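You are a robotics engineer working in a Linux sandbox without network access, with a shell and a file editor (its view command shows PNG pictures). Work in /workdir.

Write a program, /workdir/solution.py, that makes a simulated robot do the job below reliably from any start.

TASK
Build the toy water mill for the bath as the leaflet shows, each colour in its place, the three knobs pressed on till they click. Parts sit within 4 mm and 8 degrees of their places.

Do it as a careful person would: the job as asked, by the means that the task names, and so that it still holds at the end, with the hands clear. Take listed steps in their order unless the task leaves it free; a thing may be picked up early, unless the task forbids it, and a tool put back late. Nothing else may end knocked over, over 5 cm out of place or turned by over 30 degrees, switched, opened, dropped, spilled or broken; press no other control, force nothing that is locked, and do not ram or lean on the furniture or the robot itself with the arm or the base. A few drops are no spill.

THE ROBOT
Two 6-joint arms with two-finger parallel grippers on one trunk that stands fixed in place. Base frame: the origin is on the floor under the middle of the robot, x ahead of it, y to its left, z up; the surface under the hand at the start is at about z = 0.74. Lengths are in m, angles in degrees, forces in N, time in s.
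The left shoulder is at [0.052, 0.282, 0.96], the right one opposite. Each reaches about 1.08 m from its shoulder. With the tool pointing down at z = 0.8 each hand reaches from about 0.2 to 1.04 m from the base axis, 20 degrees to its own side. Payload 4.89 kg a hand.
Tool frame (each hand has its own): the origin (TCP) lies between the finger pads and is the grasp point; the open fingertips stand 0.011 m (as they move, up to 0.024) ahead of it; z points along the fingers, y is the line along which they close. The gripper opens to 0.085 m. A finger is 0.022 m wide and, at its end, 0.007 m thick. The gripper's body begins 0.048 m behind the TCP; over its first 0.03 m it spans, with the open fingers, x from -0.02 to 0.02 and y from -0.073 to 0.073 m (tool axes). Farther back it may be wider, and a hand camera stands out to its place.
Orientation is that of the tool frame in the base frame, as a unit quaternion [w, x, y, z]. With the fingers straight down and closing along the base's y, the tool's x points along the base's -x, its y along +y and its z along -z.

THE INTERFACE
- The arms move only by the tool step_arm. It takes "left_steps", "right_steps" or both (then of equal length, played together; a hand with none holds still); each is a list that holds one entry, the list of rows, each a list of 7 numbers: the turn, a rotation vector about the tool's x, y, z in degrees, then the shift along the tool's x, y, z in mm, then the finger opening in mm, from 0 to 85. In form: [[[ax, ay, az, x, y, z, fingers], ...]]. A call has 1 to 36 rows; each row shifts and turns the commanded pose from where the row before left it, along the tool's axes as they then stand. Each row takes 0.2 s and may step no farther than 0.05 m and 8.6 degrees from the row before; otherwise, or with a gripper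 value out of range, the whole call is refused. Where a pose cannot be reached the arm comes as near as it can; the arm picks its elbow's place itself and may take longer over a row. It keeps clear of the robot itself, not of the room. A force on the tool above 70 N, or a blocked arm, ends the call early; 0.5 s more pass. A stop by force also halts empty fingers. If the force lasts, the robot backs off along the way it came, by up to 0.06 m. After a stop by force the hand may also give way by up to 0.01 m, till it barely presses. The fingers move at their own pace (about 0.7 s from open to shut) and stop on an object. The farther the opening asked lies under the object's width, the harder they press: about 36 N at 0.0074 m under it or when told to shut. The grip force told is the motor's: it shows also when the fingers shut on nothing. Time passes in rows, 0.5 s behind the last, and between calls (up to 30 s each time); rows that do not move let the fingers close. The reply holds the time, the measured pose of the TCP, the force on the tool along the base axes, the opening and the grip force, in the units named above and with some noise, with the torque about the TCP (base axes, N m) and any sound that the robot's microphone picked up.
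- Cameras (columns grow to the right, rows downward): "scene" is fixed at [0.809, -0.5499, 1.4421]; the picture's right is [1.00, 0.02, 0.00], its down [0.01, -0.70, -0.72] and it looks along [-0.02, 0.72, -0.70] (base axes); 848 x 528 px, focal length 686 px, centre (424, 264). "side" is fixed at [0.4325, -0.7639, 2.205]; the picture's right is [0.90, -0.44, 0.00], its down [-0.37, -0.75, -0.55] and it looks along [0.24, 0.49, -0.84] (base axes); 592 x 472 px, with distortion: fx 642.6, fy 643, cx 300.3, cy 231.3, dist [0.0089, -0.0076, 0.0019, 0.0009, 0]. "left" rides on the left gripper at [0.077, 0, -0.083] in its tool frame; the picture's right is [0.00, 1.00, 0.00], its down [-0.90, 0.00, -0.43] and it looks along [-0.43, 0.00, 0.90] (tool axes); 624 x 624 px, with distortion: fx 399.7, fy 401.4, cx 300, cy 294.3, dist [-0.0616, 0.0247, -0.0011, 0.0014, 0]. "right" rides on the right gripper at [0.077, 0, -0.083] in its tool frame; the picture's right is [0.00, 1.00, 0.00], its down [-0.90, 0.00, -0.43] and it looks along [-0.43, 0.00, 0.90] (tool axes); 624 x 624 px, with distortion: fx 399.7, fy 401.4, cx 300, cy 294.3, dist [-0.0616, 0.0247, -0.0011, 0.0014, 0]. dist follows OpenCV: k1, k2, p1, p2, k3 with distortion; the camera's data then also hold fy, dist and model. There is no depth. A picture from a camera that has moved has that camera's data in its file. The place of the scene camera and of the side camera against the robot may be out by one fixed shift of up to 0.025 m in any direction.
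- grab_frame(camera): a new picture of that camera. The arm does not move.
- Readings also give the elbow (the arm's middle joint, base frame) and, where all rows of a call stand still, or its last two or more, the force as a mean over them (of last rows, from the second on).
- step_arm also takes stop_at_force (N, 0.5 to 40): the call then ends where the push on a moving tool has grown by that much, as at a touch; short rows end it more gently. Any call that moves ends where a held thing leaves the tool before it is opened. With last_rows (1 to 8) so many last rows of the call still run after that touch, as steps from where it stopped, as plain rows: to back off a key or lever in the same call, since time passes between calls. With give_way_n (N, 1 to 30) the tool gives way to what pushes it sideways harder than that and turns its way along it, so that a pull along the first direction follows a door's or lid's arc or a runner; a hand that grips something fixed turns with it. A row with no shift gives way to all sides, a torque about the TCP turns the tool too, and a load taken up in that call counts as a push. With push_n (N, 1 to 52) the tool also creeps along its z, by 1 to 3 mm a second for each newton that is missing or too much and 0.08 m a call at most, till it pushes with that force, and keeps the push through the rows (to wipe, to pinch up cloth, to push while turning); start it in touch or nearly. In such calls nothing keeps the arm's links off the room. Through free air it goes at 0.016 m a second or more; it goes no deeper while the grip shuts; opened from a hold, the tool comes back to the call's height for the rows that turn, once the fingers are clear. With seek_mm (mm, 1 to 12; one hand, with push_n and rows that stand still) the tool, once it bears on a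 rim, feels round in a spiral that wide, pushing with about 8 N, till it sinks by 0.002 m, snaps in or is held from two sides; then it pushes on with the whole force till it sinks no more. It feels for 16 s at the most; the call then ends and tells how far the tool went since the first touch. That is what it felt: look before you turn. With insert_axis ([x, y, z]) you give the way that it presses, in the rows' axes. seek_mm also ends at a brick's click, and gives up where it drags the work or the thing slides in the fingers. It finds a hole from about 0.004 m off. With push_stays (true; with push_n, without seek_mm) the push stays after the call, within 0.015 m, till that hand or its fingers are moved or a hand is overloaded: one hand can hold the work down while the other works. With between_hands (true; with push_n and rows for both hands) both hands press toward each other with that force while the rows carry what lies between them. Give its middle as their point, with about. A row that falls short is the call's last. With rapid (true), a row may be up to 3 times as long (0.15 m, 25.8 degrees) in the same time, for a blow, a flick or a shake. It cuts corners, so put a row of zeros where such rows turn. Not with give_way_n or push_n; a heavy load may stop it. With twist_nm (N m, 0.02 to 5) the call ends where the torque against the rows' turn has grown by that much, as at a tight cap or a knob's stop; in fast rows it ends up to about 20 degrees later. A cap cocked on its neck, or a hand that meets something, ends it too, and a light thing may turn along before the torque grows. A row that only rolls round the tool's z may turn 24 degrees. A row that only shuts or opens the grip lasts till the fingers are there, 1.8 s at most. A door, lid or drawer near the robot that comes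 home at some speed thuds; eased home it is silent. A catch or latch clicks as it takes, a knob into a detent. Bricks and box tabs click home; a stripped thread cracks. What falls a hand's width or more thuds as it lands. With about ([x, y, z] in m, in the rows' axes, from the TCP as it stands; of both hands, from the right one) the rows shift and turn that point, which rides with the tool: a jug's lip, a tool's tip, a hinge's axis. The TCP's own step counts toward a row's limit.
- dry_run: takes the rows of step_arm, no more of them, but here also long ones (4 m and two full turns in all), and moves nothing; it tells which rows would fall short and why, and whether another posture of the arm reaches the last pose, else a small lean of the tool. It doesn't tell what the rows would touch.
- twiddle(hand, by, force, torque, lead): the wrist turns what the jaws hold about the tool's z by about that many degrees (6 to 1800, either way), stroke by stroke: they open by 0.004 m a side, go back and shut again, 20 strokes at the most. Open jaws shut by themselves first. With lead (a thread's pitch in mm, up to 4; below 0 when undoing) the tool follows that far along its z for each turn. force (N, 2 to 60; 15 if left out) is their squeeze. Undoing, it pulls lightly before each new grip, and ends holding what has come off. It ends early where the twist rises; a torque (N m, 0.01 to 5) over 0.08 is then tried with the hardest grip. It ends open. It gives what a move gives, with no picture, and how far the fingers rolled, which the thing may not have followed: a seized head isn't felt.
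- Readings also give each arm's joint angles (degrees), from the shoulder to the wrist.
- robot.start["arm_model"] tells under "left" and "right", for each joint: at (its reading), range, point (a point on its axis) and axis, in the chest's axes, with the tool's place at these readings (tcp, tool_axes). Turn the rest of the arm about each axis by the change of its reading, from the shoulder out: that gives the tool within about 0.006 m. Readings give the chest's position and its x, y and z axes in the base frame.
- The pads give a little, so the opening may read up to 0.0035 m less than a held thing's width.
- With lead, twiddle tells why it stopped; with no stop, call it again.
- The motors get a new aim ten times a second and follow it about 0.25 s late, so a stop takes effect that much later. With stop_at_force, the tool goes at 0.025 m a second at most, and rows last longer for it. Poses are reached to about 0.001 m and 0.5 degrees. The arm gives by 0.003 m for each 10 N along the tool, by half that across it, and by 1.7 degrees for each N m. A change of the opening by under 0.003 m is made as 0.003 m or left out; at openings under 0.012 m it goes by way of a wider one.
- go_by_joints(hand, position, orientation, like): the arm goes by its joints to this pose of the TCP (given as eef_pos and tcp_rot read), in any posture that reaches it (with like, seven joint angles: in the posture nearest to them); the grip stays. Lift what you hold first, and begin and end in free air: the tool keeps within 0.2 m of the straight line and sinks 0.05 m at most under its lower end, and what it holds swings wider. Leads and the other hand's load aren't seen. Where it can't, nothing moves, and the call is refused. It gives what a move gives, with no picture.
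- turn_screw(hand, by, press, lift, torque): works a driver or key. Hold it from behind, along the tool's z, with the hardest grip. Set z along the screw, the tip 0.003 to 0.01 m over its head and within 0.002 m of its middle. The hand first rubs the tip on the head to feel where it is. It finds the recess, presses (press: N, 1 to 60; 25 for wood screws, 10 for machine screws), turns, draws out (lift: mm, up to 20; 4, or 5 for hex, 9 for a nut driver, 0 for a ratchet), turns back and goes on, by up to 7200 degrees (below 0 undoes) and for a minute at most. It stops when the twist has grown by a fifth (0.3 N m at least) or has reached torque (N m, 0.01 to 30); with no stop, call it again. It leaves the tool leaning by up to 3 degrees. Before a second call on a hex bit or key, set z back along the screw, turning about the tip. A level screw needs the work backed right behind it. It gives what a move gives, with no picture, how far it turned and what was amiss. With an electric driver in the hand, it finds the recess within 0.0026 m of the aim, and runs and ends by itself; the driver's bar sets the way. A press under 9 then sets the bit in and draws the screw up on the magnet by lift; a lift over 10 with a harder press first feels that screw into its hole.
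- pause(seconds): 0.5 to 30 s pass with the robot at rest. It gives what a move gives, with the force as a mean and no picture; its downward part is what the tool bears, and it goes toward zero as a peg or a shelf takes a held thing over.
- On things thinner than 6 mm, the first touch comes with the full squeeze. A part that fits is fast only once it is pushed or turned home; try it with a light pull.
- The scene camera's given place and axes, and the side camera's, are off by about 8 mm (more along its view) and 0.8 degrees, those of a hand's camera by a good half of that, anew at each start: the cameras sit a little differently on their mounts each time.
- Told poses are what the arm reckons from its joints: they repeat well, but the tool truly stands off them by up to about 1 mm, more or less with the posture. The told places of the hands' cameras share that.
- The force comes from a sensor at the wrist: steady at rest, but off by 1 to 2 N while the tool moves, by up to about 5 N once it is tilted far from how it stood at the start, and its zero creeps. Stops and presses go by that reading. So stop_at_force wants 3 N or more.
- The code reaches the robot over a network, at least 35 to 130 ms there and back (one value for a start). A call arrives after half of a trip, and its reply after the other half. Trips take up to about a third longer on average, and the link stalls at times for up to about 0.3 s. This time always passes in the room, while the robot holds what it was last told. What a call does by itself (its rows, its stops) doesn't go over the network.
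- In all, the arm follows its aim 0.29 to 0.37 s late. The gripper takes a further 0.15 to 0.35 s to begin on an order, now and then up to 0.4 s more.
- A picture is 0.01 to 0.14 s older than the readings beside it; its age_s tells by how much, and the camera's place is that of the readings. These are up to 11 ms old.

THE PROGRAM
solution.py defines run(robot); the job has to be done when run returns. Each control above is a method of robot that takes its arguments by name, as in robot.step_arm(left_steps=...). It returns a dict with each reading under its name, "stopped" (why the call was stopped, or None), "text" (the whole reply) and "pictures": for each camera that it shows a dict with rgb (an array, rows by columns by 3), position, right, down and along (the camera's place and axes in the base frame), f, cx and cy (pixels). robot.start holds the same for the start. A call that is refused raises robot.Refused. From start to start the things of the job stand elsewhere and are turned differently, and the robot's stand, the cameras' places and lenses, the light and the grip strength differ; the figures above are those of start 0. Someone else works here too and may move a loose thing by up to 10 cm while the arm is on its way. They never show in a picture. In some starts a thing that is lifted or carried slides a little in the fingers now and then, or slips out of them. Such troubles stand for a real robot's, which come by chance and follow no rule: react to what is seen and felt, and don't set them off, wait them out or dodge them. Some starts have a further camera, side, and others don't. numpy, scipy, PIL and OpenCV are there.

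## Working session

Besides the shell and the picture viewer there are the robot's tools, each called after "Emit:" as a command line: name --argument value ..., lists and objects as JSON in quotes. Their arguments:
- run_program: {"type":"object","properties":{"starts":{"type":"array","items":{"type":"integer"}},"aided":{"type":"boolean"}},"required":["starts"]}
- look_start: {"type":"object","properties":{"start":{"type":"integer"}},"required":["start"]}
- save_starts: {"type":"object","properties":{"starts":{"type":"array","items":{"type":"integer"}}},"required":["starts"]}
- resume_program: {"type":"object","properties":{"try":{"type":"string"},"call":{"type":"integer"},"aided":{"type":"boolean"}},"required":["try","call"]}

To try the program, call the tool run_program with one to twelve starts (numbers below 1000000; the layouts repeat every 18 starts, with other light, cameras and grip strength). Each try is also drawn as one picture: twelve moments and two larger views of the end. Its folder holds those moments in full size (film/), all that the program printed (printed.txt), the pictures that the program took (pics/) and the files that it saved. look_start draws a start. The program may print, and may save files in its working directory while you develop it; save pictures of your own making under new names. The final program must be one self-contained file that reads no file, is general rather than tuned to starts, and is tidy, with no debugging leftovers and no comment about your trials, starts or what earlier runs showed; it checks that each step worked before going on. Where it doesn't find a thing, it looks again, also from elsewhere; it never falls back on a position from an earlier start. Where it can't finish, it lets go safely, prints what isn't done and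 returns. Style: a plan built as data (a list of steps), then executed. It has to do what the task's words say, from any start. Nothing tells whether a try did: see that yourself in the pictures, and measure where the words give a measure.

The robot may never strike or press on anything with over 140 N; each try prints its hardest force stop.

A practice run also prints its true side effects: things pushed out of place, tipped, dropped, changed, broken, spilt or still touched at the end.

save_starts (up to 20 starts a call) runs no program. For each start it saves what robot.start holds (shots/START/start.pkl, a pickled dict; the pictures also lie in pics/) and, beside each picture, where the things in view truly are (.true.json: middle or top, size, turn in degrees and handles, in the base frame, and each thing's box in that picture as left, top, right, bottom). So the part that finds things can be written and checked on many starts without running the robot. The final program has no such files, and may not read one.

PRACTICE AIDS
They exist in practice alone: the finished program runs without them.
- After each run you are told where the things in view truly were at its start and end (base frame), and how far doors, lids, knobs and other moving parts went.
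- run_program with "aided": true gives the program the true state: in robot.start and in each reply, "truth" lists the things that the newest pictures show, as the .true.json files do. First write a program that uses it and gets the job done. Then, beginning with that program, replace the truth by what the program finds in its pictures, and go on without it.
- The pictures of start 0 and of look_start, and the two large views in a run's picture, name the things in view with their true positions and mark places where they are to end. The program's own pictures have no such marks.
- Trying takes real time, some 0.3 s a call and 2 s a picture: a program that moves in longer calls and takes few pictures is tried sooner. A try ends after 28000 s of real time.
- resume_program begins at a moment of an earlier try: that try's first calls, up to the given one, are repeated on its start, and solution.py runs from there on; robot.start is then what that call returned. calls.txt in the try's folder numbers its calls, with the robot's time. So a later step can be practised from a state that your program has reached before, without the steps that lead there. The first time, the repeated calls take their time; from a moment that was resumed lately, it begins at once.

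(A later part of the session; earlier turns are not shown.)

View /workdir/view/l0.png

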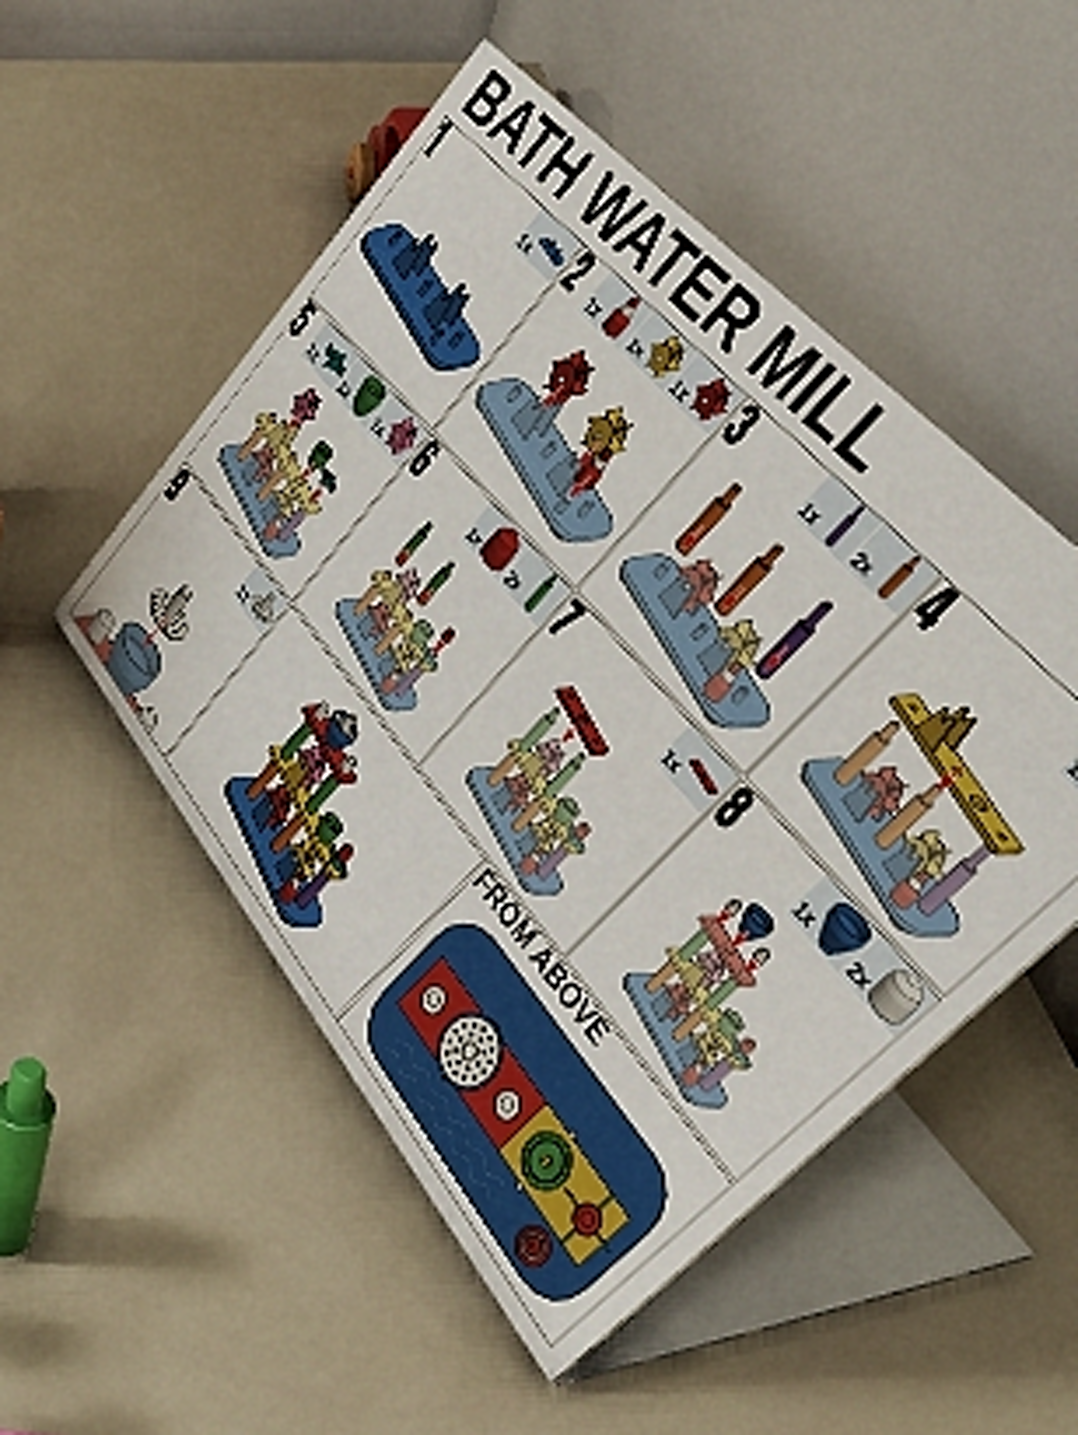

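View /workdir/view/p0.png

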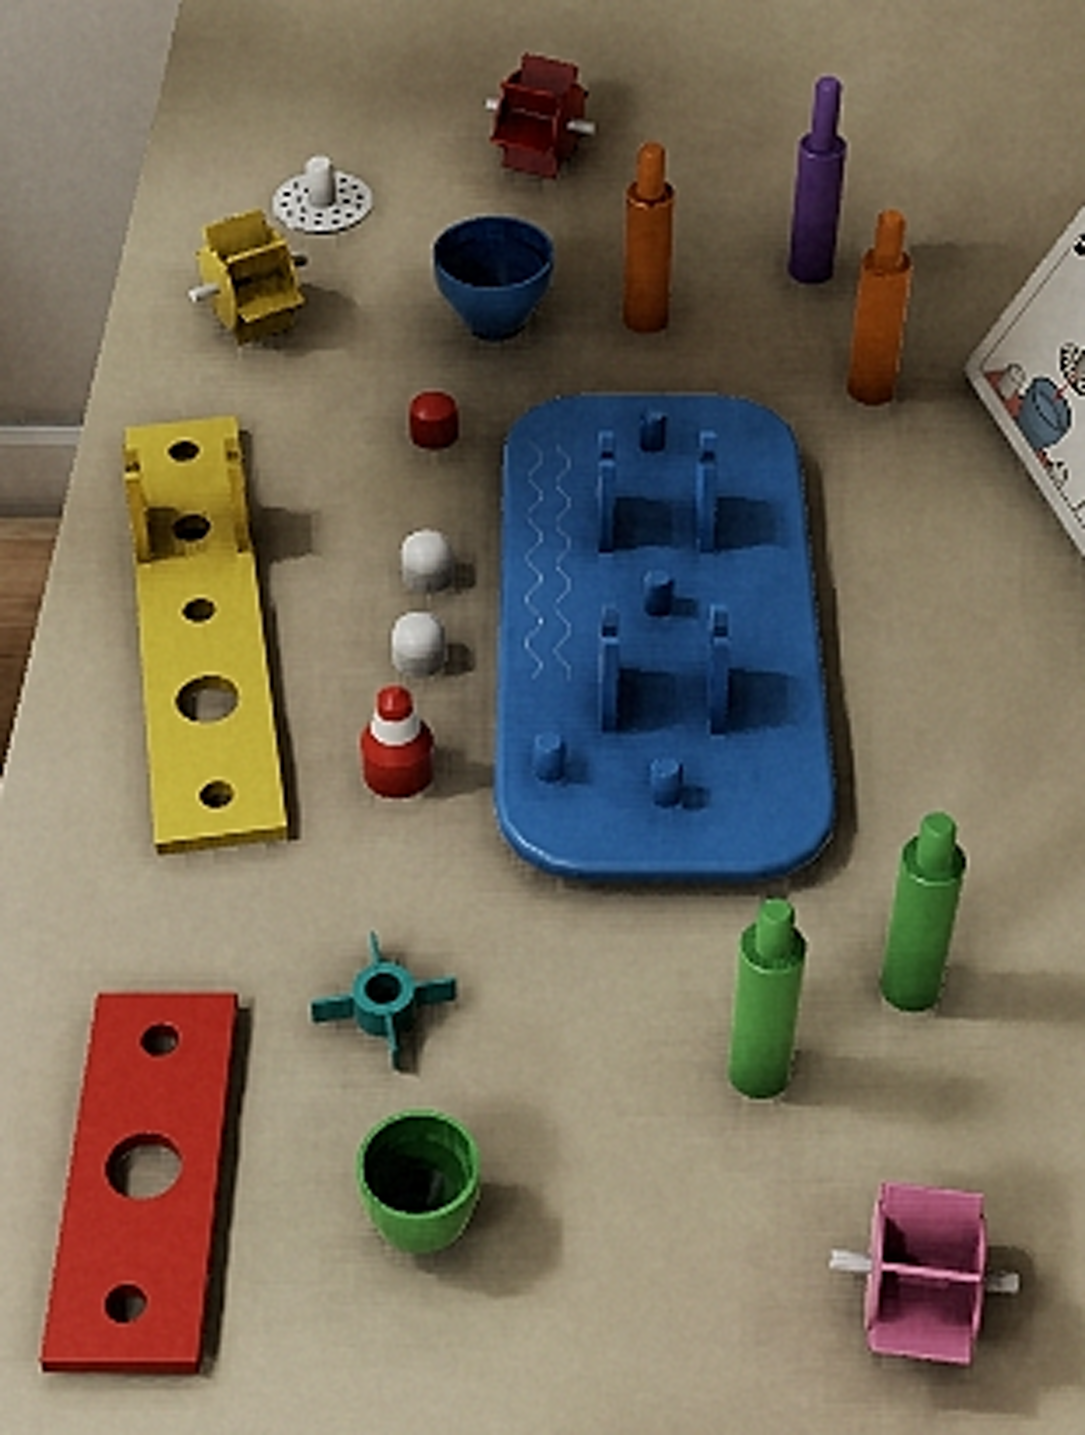

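View /workdir/view/m0.png

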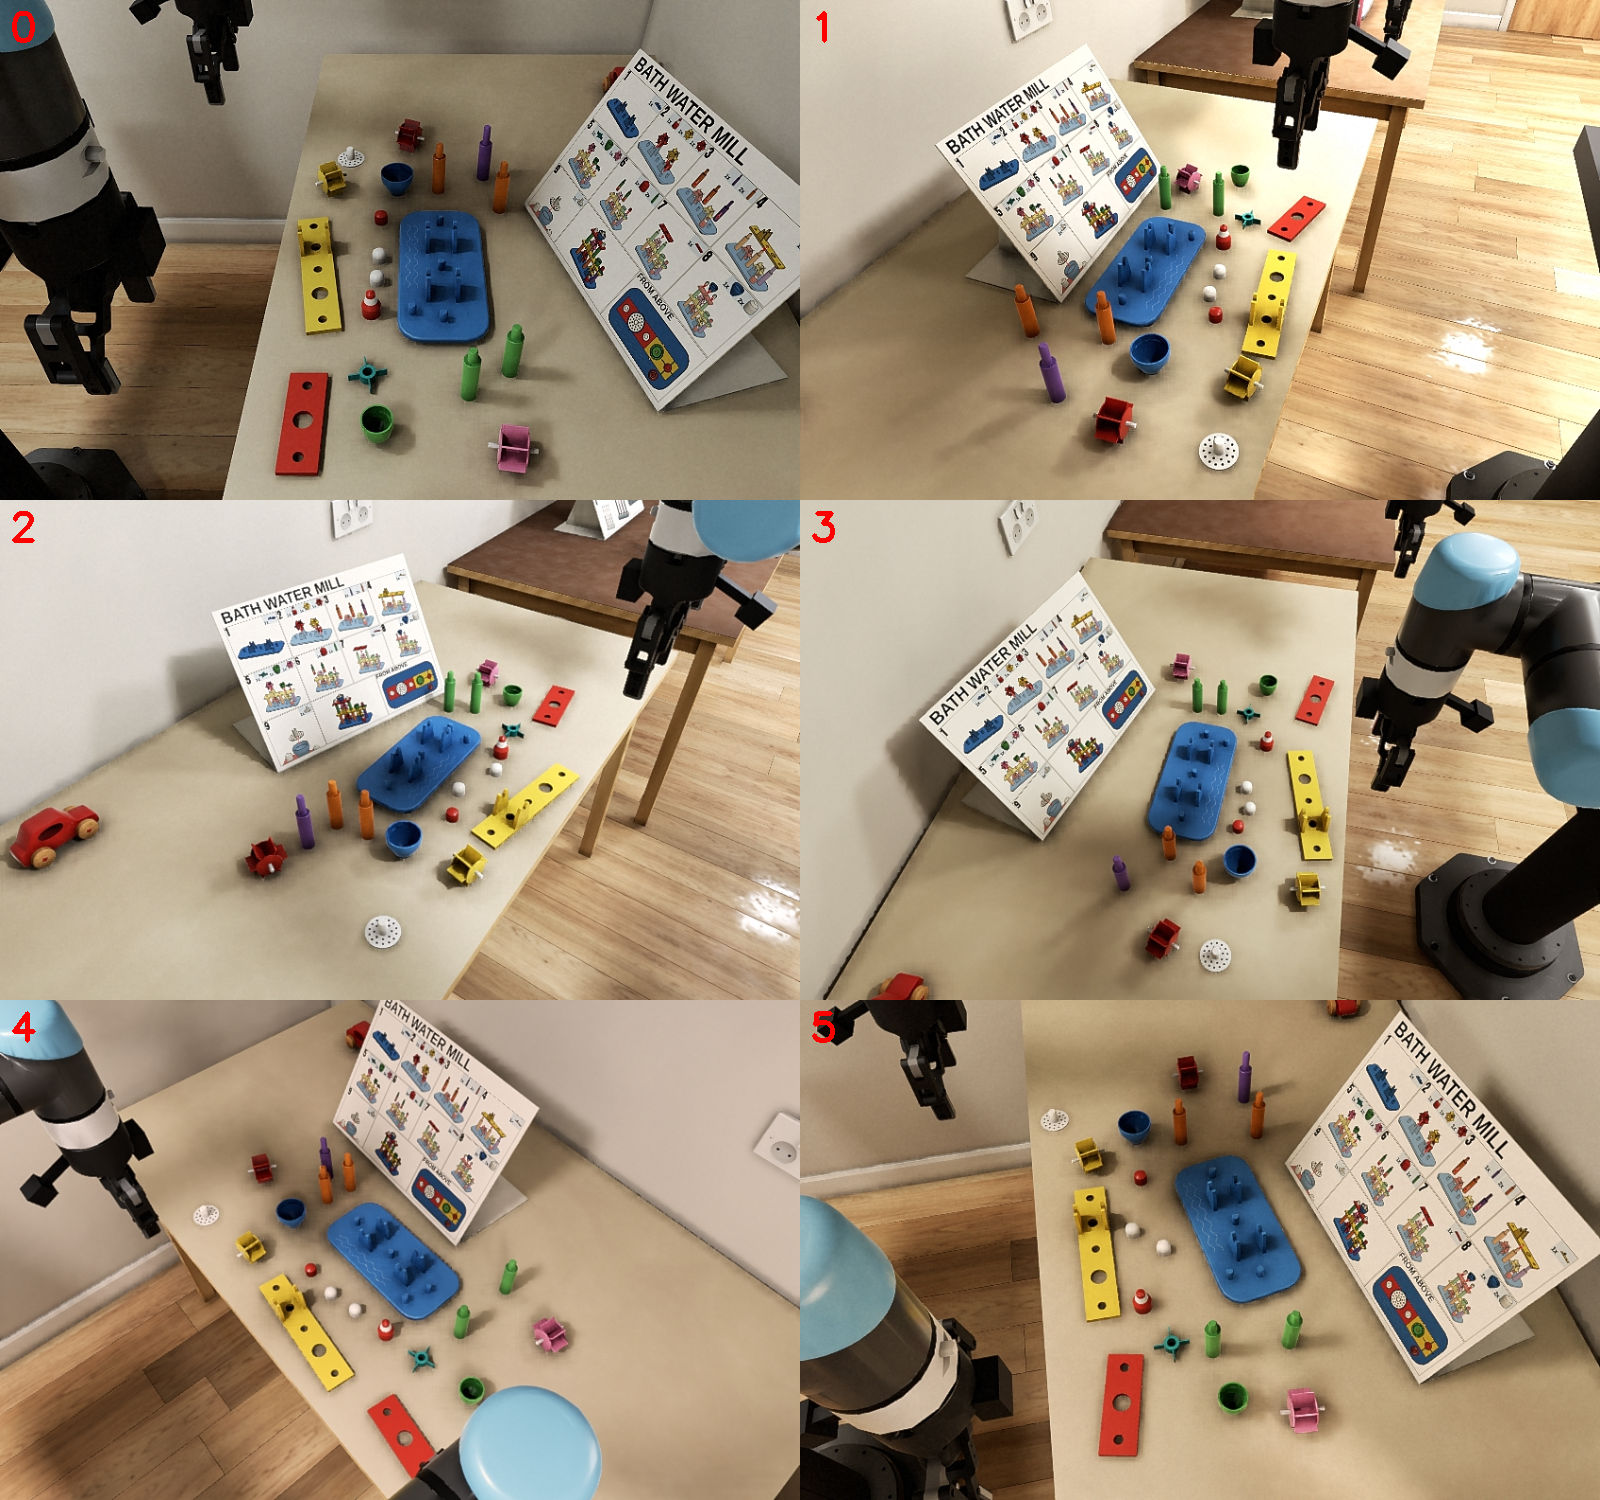

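View /workdir/view/m1.png

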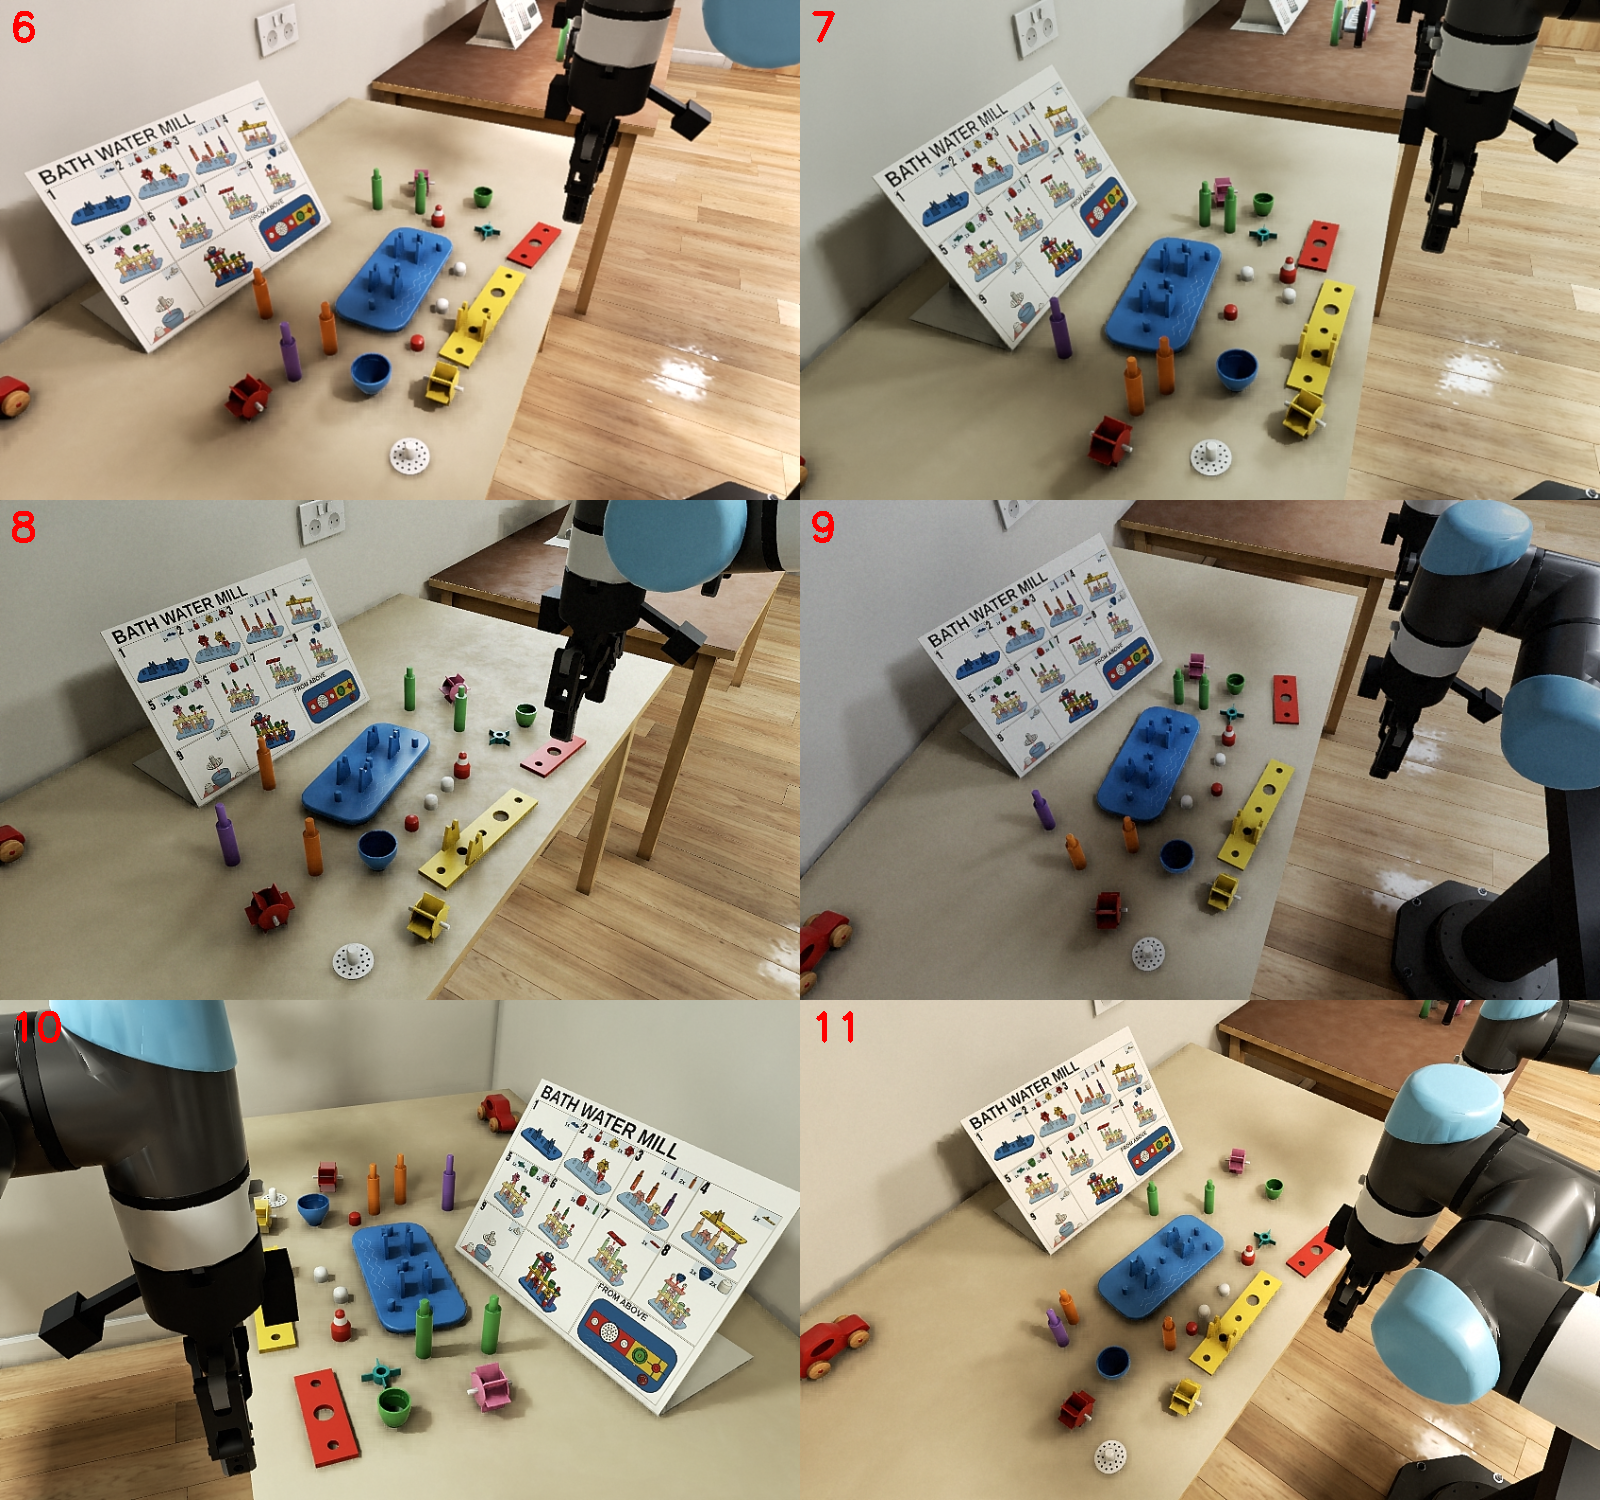

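View /workdir/view/m2.png

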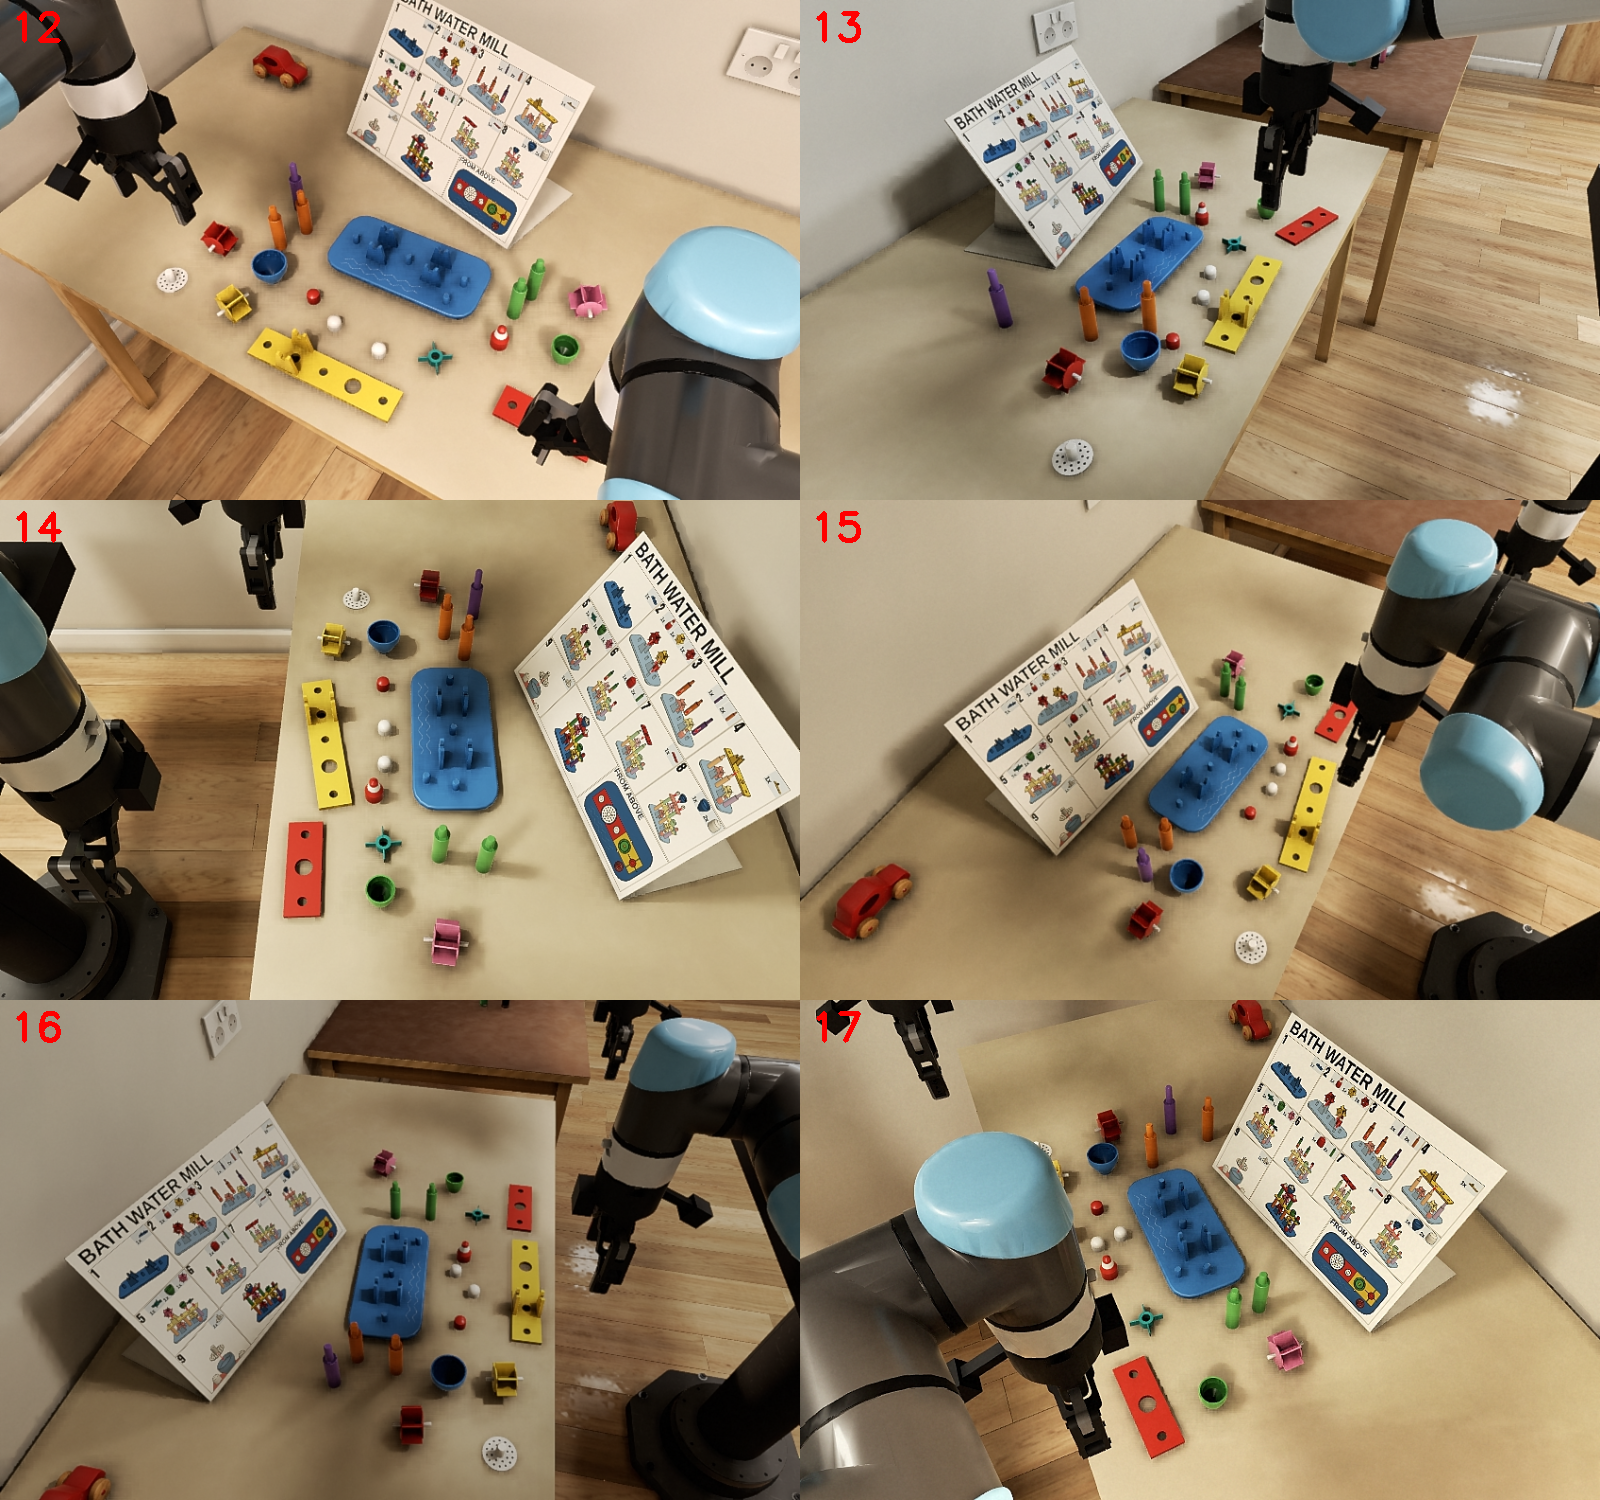

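```bash
cd /workdir; python3 -c "
import json, glob, numpy as np, collections
D=collections.defaultdict(list)
for i in range(18):
    seen={}
    for f in glob.glob(f'shots/{i}/pics/*.true.json'):
        for t in json.load(open(f))['things']:
            seen[(t['name'],tuple(t['centre']))]=t
    for (n,c),t in seen.items():
        D[n].append(list(c)+[t['yaw'],t['tilt'],t['foot_top_z'][0]]+t['size'])
np.set_printoptions(precision=3,suppress=True,linewidth=200)
for n,v in D.items():
    v=np.array(v); print(n,len(v)); print('  min',v.min(0)); print('  max',v.max(0))
print(np.array(D['water mill base']))
"
```

```text
water mill base 18
  min [  0.853   0.132   0.768 -97.      0.      0.74    0.27    0.13    0.056]
  max [  0.919   0.16    0.768 -81.      0.      0.74    0.27    0.13    0.056]
orange mill pillar 36
  min [   0.764    0.274    0.789 -129.       0.       0.74     0.022    0.021    0.098]
  max [  1.026   0.383   0.789 -54.      0.      0.74    0.022   0.021   0.098]
green mill pillar 36
  min [   0.83    -0.067    0.786 -128.       0.       0.74     0.022    0.021    0.093]
  max [  0.996   0.054   0.786 -63.      0.      0.74    0.022   0.021   0.093]
purple mill pillar 18
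  min [   0.866    0.325    0.794 -130.       0.       0.74     0.022    0.021    0.108]
  max [  1.014   0.442   0.794 -54.      0.      0.74    0.022   0.021   0.108]
red paddle wheel 18
  min [   0.783    0.417    0.766 -116.       0.       0.74     0.058    0.058    0.051]
  max [  0.924   0.489   0.766 -70.      0.      0.74    0.058   0.058   0.051]
yellow paddle wheel 18
  min [   0.646    0.315    0.766 -109.       0.       0.74     0.058    0.058    0.051]
  max [  0.695   0.367   0.766 -59.      0.      0.74    0.058   0.058   0.051]
pink paddle wheel 18
  min [   0.845   -0.177    0.766 -121.       0.       0.74     0.058    0.058    0.051]
  max [  0.985  -0.095   0.766 -62.      0.      0.74    0.058   0.058   0.051]
long mill bridge 18
  min [   0.65     0.127    0.765 -100.       0.       0.74     0.24     0.05     0.05 ]
  max [  0.695   0.178   0.765 -76.      0.      0.74    0.24    0.05    0.05 ]
short mill bridge 18
  min [   0.652   -0.162    0.744 -109.       0.       0.74     0.14     0.05     0.008]
  max [  0.758  -0.051   0.744 -74.      0.      0.74    0.14    0.05    0.008]
mill spinner 18
  min [   0.74    -0.063    0.747 -105.       0.       0.74     0.052    0.052    0.014]
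  max [  0.815   0.025   0.747 -55.      0.      0.74    0.052   0.052   0.014]
small mill funnel 18
  min [   0.754   -0.15     0.758 -123.       0.       0.74     0.04     0.04     0.036]
  max [  0.869  -0.107   0.758 -69.      0.      0.74    0.04    0.04    0.036]
large mill funnel 18
  min [   0.755    0.302    0.762 -109.       0.       0.74     0.056    0.056    0.044]
  max [  0.808   0.38    0.762 -66.      0.      0.74    0.056   0.056   0.044]
mill sieve 18
  min [   0.641    0.414    0.753 -111.       0.       0.74     0.05     0.05     0.026]
  max [  0.788   0.509   0.753 -52.      0.      0.74    0.05    0.05    0.026]
toy buoy 18
  min [   0.717   -0.047    0.763 -122.       0.       0.74     0.028    0.027    0.047]
  max [  0.861   0.127   0.763 -55.      0.      0.74    0.028   0.027   0.047]
[[  0.853   0.146   0.768 -90.      0.      0.74    0.27    0.13    0.056]
 [  0.884   0.16    0.768 -89.      0.      0.74    0.27    0.13    0.056]
 [  0.87    0.15    0.768 -90.      0.      0.74    0.27    0.13    0.056]
 [  0.894   0.134   0.768 -91.      0.      0.74    0.27    0.13    0.056]
 [  0.874   0.141   0.768 -90.      0.      0.74    0.27    0.13    0.056]
 [  0.908   0.146   0.768 -81.      0.      0.74    0.27    0.13    0.056]
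 [  0.86    0.144   0.768 -89.      0.      0.74    0.27    0.13    0.056]
 [  0.919   0.154   0.768 -87.      0.      0.74    0.27    0.13    0.056]
 [  0.911   0.152   0.768 -81.      0.      0.74    0.27    0.13    0.056]
 [  0.896   0.136   0.768 -90.      0.      0.74    0.27    0.13    0.056]
 [  0.864   0.155   0.768 -91.      0.      0.74    0.27    0.13    0.056]
 [  0.887   0.154   0.768 -96.      0.      0.74    0.27    0.13    0.056]
 [  0.905   0.145   0.768 -88.      0.      0.74    0.27    0.13    0.056]
 [  0.895   0.132   0.768 -92.      0.      0.74    0.27    0.13    0.056]
 [  0.872   0.157   0.768 -90.      0.      0.74    0.27    0.13    0.056]
 [  0.87    0.153   0.768 -97.      0.      0.74    0.27    0.13    0.056]
 [  0.899   0.157   0.768 -84.      0.      0.74    0.27    0.13    0.056]
 [  0.86    0.158   0.768 -91.      0.      0.74    0.27    0.13    0.056]]
```

```bash
cd /workdir; mkdir -p dev; cat > dev/explib.py <<'EOF'
import numpy as np, pickle, os
from scipy.spatial.transform import Rotation as Rot
def Rq(q): return Rot.from_quat([q[1],q[2],q[3],q[0]]).as_matrix()
def qR(R):
    q=Rot.from_matrix(R).as_quat(); return [float(q[3]),float(q[0]),float(q[1]),float(q[2])]
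DOWN=np.diag([-1.,1,-1])
def ori(az,tilt,roll=0):
    "tool z leans by tilt toward azimuth az; roll about the tool z"
    return Rot.from_euler('z',az,degrees=True).as_matrix()@Rot.from_euler('y',-tilt,degrees=True).as_matrix()@DOWN@Rot.from_euler('z',roll,degrees=True).as_matrix()
CAM=np.array([0.077,0,-0.083]); AL=np.array([-0.4315,0,0.9021])
class X:
    def __init__(s,robot):
        s.r=robot; s.last=robot.start; s.g={'left':85,'right':85}; s.log=[]
    def pose(s,h): return np.array(s.last[h+'_eef_pos']),Rq(s.last[h+'_tcp_rot'])
    def rows(s,h,p,R,step=0.04,ang=7.5,g=None):
        p0,R0=s.pose(h); p=np.array(p,float)
        w=Rot.from_matrix(R0.T@R).as_rotvec()
        n=int(max(1,np.ceil(np.linalg.norm(p-p0)/step),np.ceil(np.degrees(np.linalg.norm(w))/ang)))
        out=[];Rc=R0
        for i in range(n):
            d=Rc.T@(p-p0)/n
            out.append([*map(float,np.degrees(w/n)),*map(float,d*1000),float(s.g[h] if g is None else g)])
            Rc=Rc@Rot.from_rotvec(w/n).as_matrix()
        return out
    def move(s,h,p,R,step=0.04,g=None,quiet=False,**kw):
        if g is not None: s.g[h]=g
        rows=s.rows(h,p,R,step)
        for i in range(0,len(rows),36):
            s.last=s.r.step_arm(**{h+'_steps':[rows[i:i+36]]},**kw)
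        p1,R1=s.pose(h)
        if not quiet: print('move',h,np.round(p,4),'err',np.round((p1-p)*1000,1),np.round(np.degrees(Rot.from_matrix(R.T@R1).magnitude()),2),s.last['stopped'],s.last[h+'_joint angles'],'F',s.last[h+'_wrist_force'],'w',s.last[h+'_grip_width'],'t',s.last['time_s'])
        return s.last
    def grip(s,h,g):
        s.g[h]=g
        s.last=s.r.step_arm(**{h+'_steps':[[[0,0,0,0,0,0,g]]]})
        print('grip',g,s.last[h+'_grip_width'],s.last[h+'_gripper_force'],s.last['time_s'])
    def joints(s,h,p,R,**kw):
        s.last=s.r.go_by_joints(hand=h,position=list(map(float,p)),orientation=qR(R),**kw)
        print('joints',h,s.last[h+'_eef_pos'],s.last[h+'_joint angles'],s.last['stopped'],s.last['time_s'])
    def view(s,h,target,dist,R):
        c=np.array(target)-R@AL*dist
        return s.move(h,c-R@CAM,R)
    def snap(s,h,tag=''):
        r=s.r.grab_frame(camera=h)
        s.log.append(dict(tag=tag,cam=h,pic=r['pictures'][h],read={k:v for k,v in r.items() if k!='pictures'},last={k:v for k,v in s.last.items() if k!='pictures'}))
        return r
    def save(s,name='log.pkl'):
        pickle.dump(s.log,open(name,'wb'))
EOF
cat dev/explib.py > solution.py; cat >> solution.py <<'EOF'
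def run(robot):
    print(os.getcwd(), os.listdir('.'))
    x=X(robot)
    print(robot.start.get('truth'))
    r=x.move('left',[0.7,0.15,1.0],ori(0,30))
    print(r['text']); print(r.keys(), r['pictures'].keys())
    r=x.snap('left'); print(r.keys()); print(r['text'])
    for y in (0.2,0.1,0.0):
      for z,xx in ((0.93,1.13),(0.84,1.07)):
        x.view('left',[xx+0.03,y,z-0.04],0.27,ori(0,35)); x.snap('left','leaf')
    x.move('left',[0.7,0.2,1.0],ori(0,0))
    for yy in (0.3,0.15,0.0):
        x.view('left',[0.85,yy,0.75],0.30,ori(0,0)); x.snap('left','over')
    x.save()
EOF
```

```text
(no output)
```

Emit:
run_program --starts '[0]' --aided true

```text
start 0: the program ran to its end; ended at 22 s after 21 calls; force stops 0; side effects: none; picture: runs/002_start0/film.png
truly, at the start (base frame, m): water mill base middle [0.853, 0.146, 0.768], turned -90.0 degrees; orange mill pillar middle [0.851, 0.35, 0.789], turned -66.0 degrees; green mill pillar middle [0.94, -0.03, 0.786], turned -74.0 degrees; orange mill pillar middle [0.953, 0.3, 0.789], turned -78.0 degrees; green mill pillar middle [0.884, -0.067, 0.786], turned -88.0 degrees; purple mill pillar middle [0.932, 0.388, 0.794], turned -98.0 degrees; red paddle wheel middle [0.799, 0.481, 0.766], turned -112.0 degrees; yellow paddle wheel middle [0.665, 0.347, 0.766], turned -59.0 degrees; pink paddle wheel middle [0.93, -0.156, 0.766], turned -97.0 degrees; long mill bridge middle [0.664, 0.147, 0.765], turned -79.0 degrees; short mill bridge middle [0.675, -0.113, 0.744], turned -89.0 degrees; mill spinner middle [0.752, -0.044, 0.747], turned -77.0 degrees; small mill funnel middle [0.769, -0.127, 0.758], turned -69.0 degrees; large mill funnel middle [0.78, 0.344, 0.762], turned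 -96.0 degrees; mill sieve middle [0.691, 0.439, 0.753], turned -93.0 degrees; toy buoy middle [0.75, 0.068, 0.763], turned -80.0 degrees
truly, at the end (base frame, m): water mill base middle [0.853, 0.146, 0.768], turned -90.0 degrees; orange mill pillar middle [0.851, 0.35, 0.789], turned -66.0 degrees; green mill pillar middle [0.94, -0.03, 0.786], turned -74.0 degrees; orange mill pillar middle [0.953, 0.3, 0.789], turned -78.0 degrees; green mill pillar middle [0.884, -0.067, 0.786], turned -88.0 degrees; purple mill pillar middle [0.932, 0.388, 0.794], turned -98.0 degrees; red paddle wheel middle [0.799, 0.481, 0.766], turned -112.0 degrees; yellow paddle wheel middle [0.665, 0.347, 0.766], turned -59.0 degrees; pink paddle wheel middle [0.93, -0.156, 0.766], turned -97.0 degrees; long mill bridge middle [0.664, 0.147, 0.765], turned -79.0 degrees; short mill bridge middle [0.675, -0.113, 0.744], turned -89.0 degrees; mill spinner middle [0.752, -0.044, 0.747], turned -77.0 degrees; small mill funnel middle [0.769, -0.127, 0.758], turned -69.0 degrees; large mill funnel middle [0.78, 0.344, 0.762], turned -96.0 degrees; mill sieve middle [0.691, 0.439, 0.753], turned -93.0 degrees; toy buoy middle [0.75, 0.068, 0.763], turned -80.0 degrees
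: 0.1
left_joint angles: [14.3, 19.9, 0.0, 100.5, 149.4, 97.3, 12.6]
left_elbow: [0.199, 0.3769, 1.3601]
right_eef_pos: [0.5796, -0.2214, 1.0513]
right_tcp_rot: [0.0, 0.0, 1.0, 0.0]
right_wrist_force: [0.1, -0.4, -0.2]
right_torque: [0.06, 0.0, -0.02]
right_grip_width: 0.0853
right_gripper_force: 0.1
right_joint angles: [7.0, 7.8, 0.0, 95.1, 102.9, 90.0, 7.0]
right_elbow: [0.1168, -0.4061, 1.3809]
left joints allow a turn about the tool's z of: [180.0, -160.0]
chest position: [-0.0001, 0.0, 0.9601]
chest axes: [[1.0, -0.0001, 0.0], [0.0001, 1.0, 0.0001], [0.0, -0.0001, 1.0]]
dict_keys(['stopped', 'text', 'time_s', 'left_eef_pos', 'left_tcp_rot', 'left_wrist_force', 'left_torque', 'left_grip_width', 'left_gripper_force', 'left_joint angles', 'left_elbow', 'right_eef_pos', 'right_tcp_rot', 'right_wrist_force', 'right_torque', 'right_grip_width', 'right_gripper_force', 'right_joint angles', 'right_elbow', "left joints allow a turn about the tool's z of", 'chest position', 'chest axes', 'truth', 'pictures']) dict_keys([])
dict_keys(['stopped', 'text', 'taken', 'truth', 'pictures'])
taken
move left [1.0355 0.2    0.9989] err [ 0.4 -1.1  1.5] 0.31 None [5.8, 63.6, 0.0, 27.6, 126.3, 93.2, 4.8] F [1.0, 0.9, 0.0] w 0.0853 t 4.5
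move left [0.9755 0.2    0.9089] err [-0.3  0.8 -0.8] 0.4 None [6.2, 55.7, 0.0, 57.1, 148.0, 93.4, 5.1] F [1.0, 0.2, -0.1] w 0.0853 t 5.8
move left [1.0355 0.1    0.9989] err [-4.2  6.4 -6.7] 0.35 None [11.9, 75.7, 0.0, 4.0, 113.8, 96.7, 9.9] F [0.9, 0.5, -0.2] w 0.0853 t 7.7
move left [0.9755 0.1    0.9089] err [-0.   0.3  1.1] 0.4 None [13.3, 61.0, 0.0, 45.9, 141.3, 97.8, 10.7] F [1.2, 0.4, 0.2] w 0.0853 t 9.1
move left [1.0355 0.     0.9989] err [-23.9  39.8 -36. ] 0.25 None [16.4, 79.2, 0.0, 1.1, 114.2, 99.1, 13.7] F [0.9, 0.3, -0.2] w 0.0853 t 11.3
move left [0.9755 0.     0.9089] err [-0.   0.8  0.3] 0.46 None [19.7, 70.3, 0.0, 27.4, 131.3, 101.5, 16.1] F [1.0, 0.8, -0.4] w 0.0853 t 12.6
move left [0.7 0.2 1. ] err [ 0.2  0.3 -0.7] 0.56 None [7.4, 25.6, 0.0, 79.5, 105.4, 89.6, 7.2] F [0.1, -0.2, -0.1] w 0.0853 t 15.1
move left [0.7976 0.3    0.9376] err [-1.1 -0.7 -0.1] 0.58 None [-1.0, 37.9, 0.0, 69.1, 106.6, 90.1, -0.8] F [-0.3, 0.3, 0.3] w 0.0853 t 17.6
move left [0.7976 0.15   0.9376] err [ 0.   1.5 -0. ] 0.34 None [10.2, 43.3, 0.0, 59.9, 103.3, 90.2, 10.0] F [-0.3, -0.4, 0.7] w 0.0853 t 20.0
move left [0.7976 0.     0.9376] err [-0.3  0.1 -0.2] 0.23 None [20.6, 54.7, 0.0, 39.2, 93.9, 90.0, 20.4] F [-0.3, 0.6, 0.4] w 0.0853 t 21.5
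```

```bash
cd /workdir; ls runs runs/002_start0 runs/002_start0/*/; cut -c1-300 runs/002_start0/printed.txt | head -20; cat runs/002_start0/calls.txt | cut -c1-200 | head
```

```text
runs:
002_start0

runs/002_start0:
calls.txt
film
film.png
log.pkl
pics
printed.txt
solution.py

runs/002_start0/film/:
00_0s.png
01_0s.png
02_6s.png
03_6s.png
04_6s.png
05_11s.png
06_11s.png
07_18s.png
08_18s.png
09_18s.png
10_22s.png
11_22s.png

runs/002_start0/pics/:
000_left.json
000_left.png
000_right.json
000_right.png
000_scene.json
000_scene.png
000_side.json
000_side.png
002_left.json
002_left.png
004_left.json
004_left.png
007_left.json
007_left.png
009_left.json
009_left.png
011_left.json
011_left.png
014_left.json
014_left.png
016_left.json
016_left.png
020_left.json
020_left.png
022_left.json
022_left.png
024_left.json
024_left.png
/workdir/runs/002_start0 ['.link', 'solution.py', 'printed.txt', 'pics']
[{'name': 'water mill base', 'centre': [0.853, 0.146, 0.768], 'size': [0.27, 0.13, 0.056], 'yaw': -90.0, 'tilt': 0, 'foot_top_z': [0.74, 0.796]}, {'name': 'orange mill pillar', 'centre': [0.851, 0.35, 0.789], 'size': [0.022, 0.021, 0.098], 'yaw': -66.0, 'tilt': 0, 'foot_top_z': [0.74, 0.838]}, {'nam
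move left [0.7  0.15 1.  ] err [-0.1  0.  -0.1] 0.27 None [14.3, 19.9, 0.0, 100.5, 149.4, 97.3, 12.6] F [0.4, 0.3, -0.3] w 0.0853 t 1.7
time_s: 1.7
left_eef_pos: [0.6999, 0.15, 0.9999]
left_tcp_rot: [0.258, -0.001, 0.966, 0.002]
left_wrist_force: [0.4, 0.3, -0.3]
left_torque: [-0.03, 0.03, -0.02]
left_grip_width: 0.0853
left_gripper_force: 0.1
left_joint angles: [14.3, 19.9, 0.0, 100.5, 149.4, 97.3, 12.6]
left_elbow: [0.199, 0.3769, 1.3601]
right_eef_pos: [0.5796, -0.2214, 1.0513]
right_tcp_rot: [0.0, 0.0, 1.0, 0.0]
right_wrist_force: [0.1, -0.4, -0.2]
right_torque: [0.06, 0.0, -0.02]
right_grip_width: 0.0853
right_gripper_force: 0.1
right_joint angles: [7.0, 7.8, 0.0, 95.1, 102.9, 90.0, 7.0]
right_elbow: [0.1168, -0.4061, 1.3809]
1 1.7 s step_arm
2 1.7 s grab_frame
3 4.5 s step_arm
4 4.5 s grab_frame
5 5.8 s step_arm
6 5.9 s grab_frame
7 7.7 s step_arm
8 7.8 s grab_frame
9 9.1 s step_arm
10 9.2 s grab_frame
```

```bash
cd /workdir; cat > dev/mont.py <<'EOF'
import sys, cv2, numpy as np
def mont(ims, cols, out, scale=1.0, labels=None):
    ims=[cv2.imread(i) if isinstance(i,str) else i for i in ims]
    ims=[cv2.resize(i,None,fx=scale,fy=scale,interpolation=cv2.INTER_CUBIC if scale>1 else cv2.INTER_AREA) for i in ims]
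    h=max(i.shape[0] for i in ims); w=max(i.shape[1] for i in ims)
    rows=(len(ims)+cols-1)//cols
    M=np.zeros((rows*h,cols*w,3),np.uint8)
    for k,i in enumerate(ims):
        r,c=divmod(k,cols); M[r*h:r*h+i.shape[0],c*w:c*w+i.shape[1]]=i
        if labels: cv2.putText(M,str(labels[k]),(c*w+4,r*h+16),0,0.5,(255,0,255),1,cv2.LINE_AA)
    cv2.imwrite(out,M)
if __name__=='__main__':
    import os
    fs=sys.argv[4:]
    mont(fs,int(sys.argv[1]),sys.argv[3],float(sys.argv[2]),[os.path.basename(f) for f in fs])
EOF
P=runs/002_start0/pics; python3 dev/mont.py 3 1 view/a.png $P/004_left.png $P/009_left.png $P/014_left.png $P/007_left.png $P/011_left.png $P/016_left.png;  python3 dev/mont.py 3 1 view/b.png $P/020_left.png $P/022_left.png $P/024_left.png
```

```text
(no output)
```

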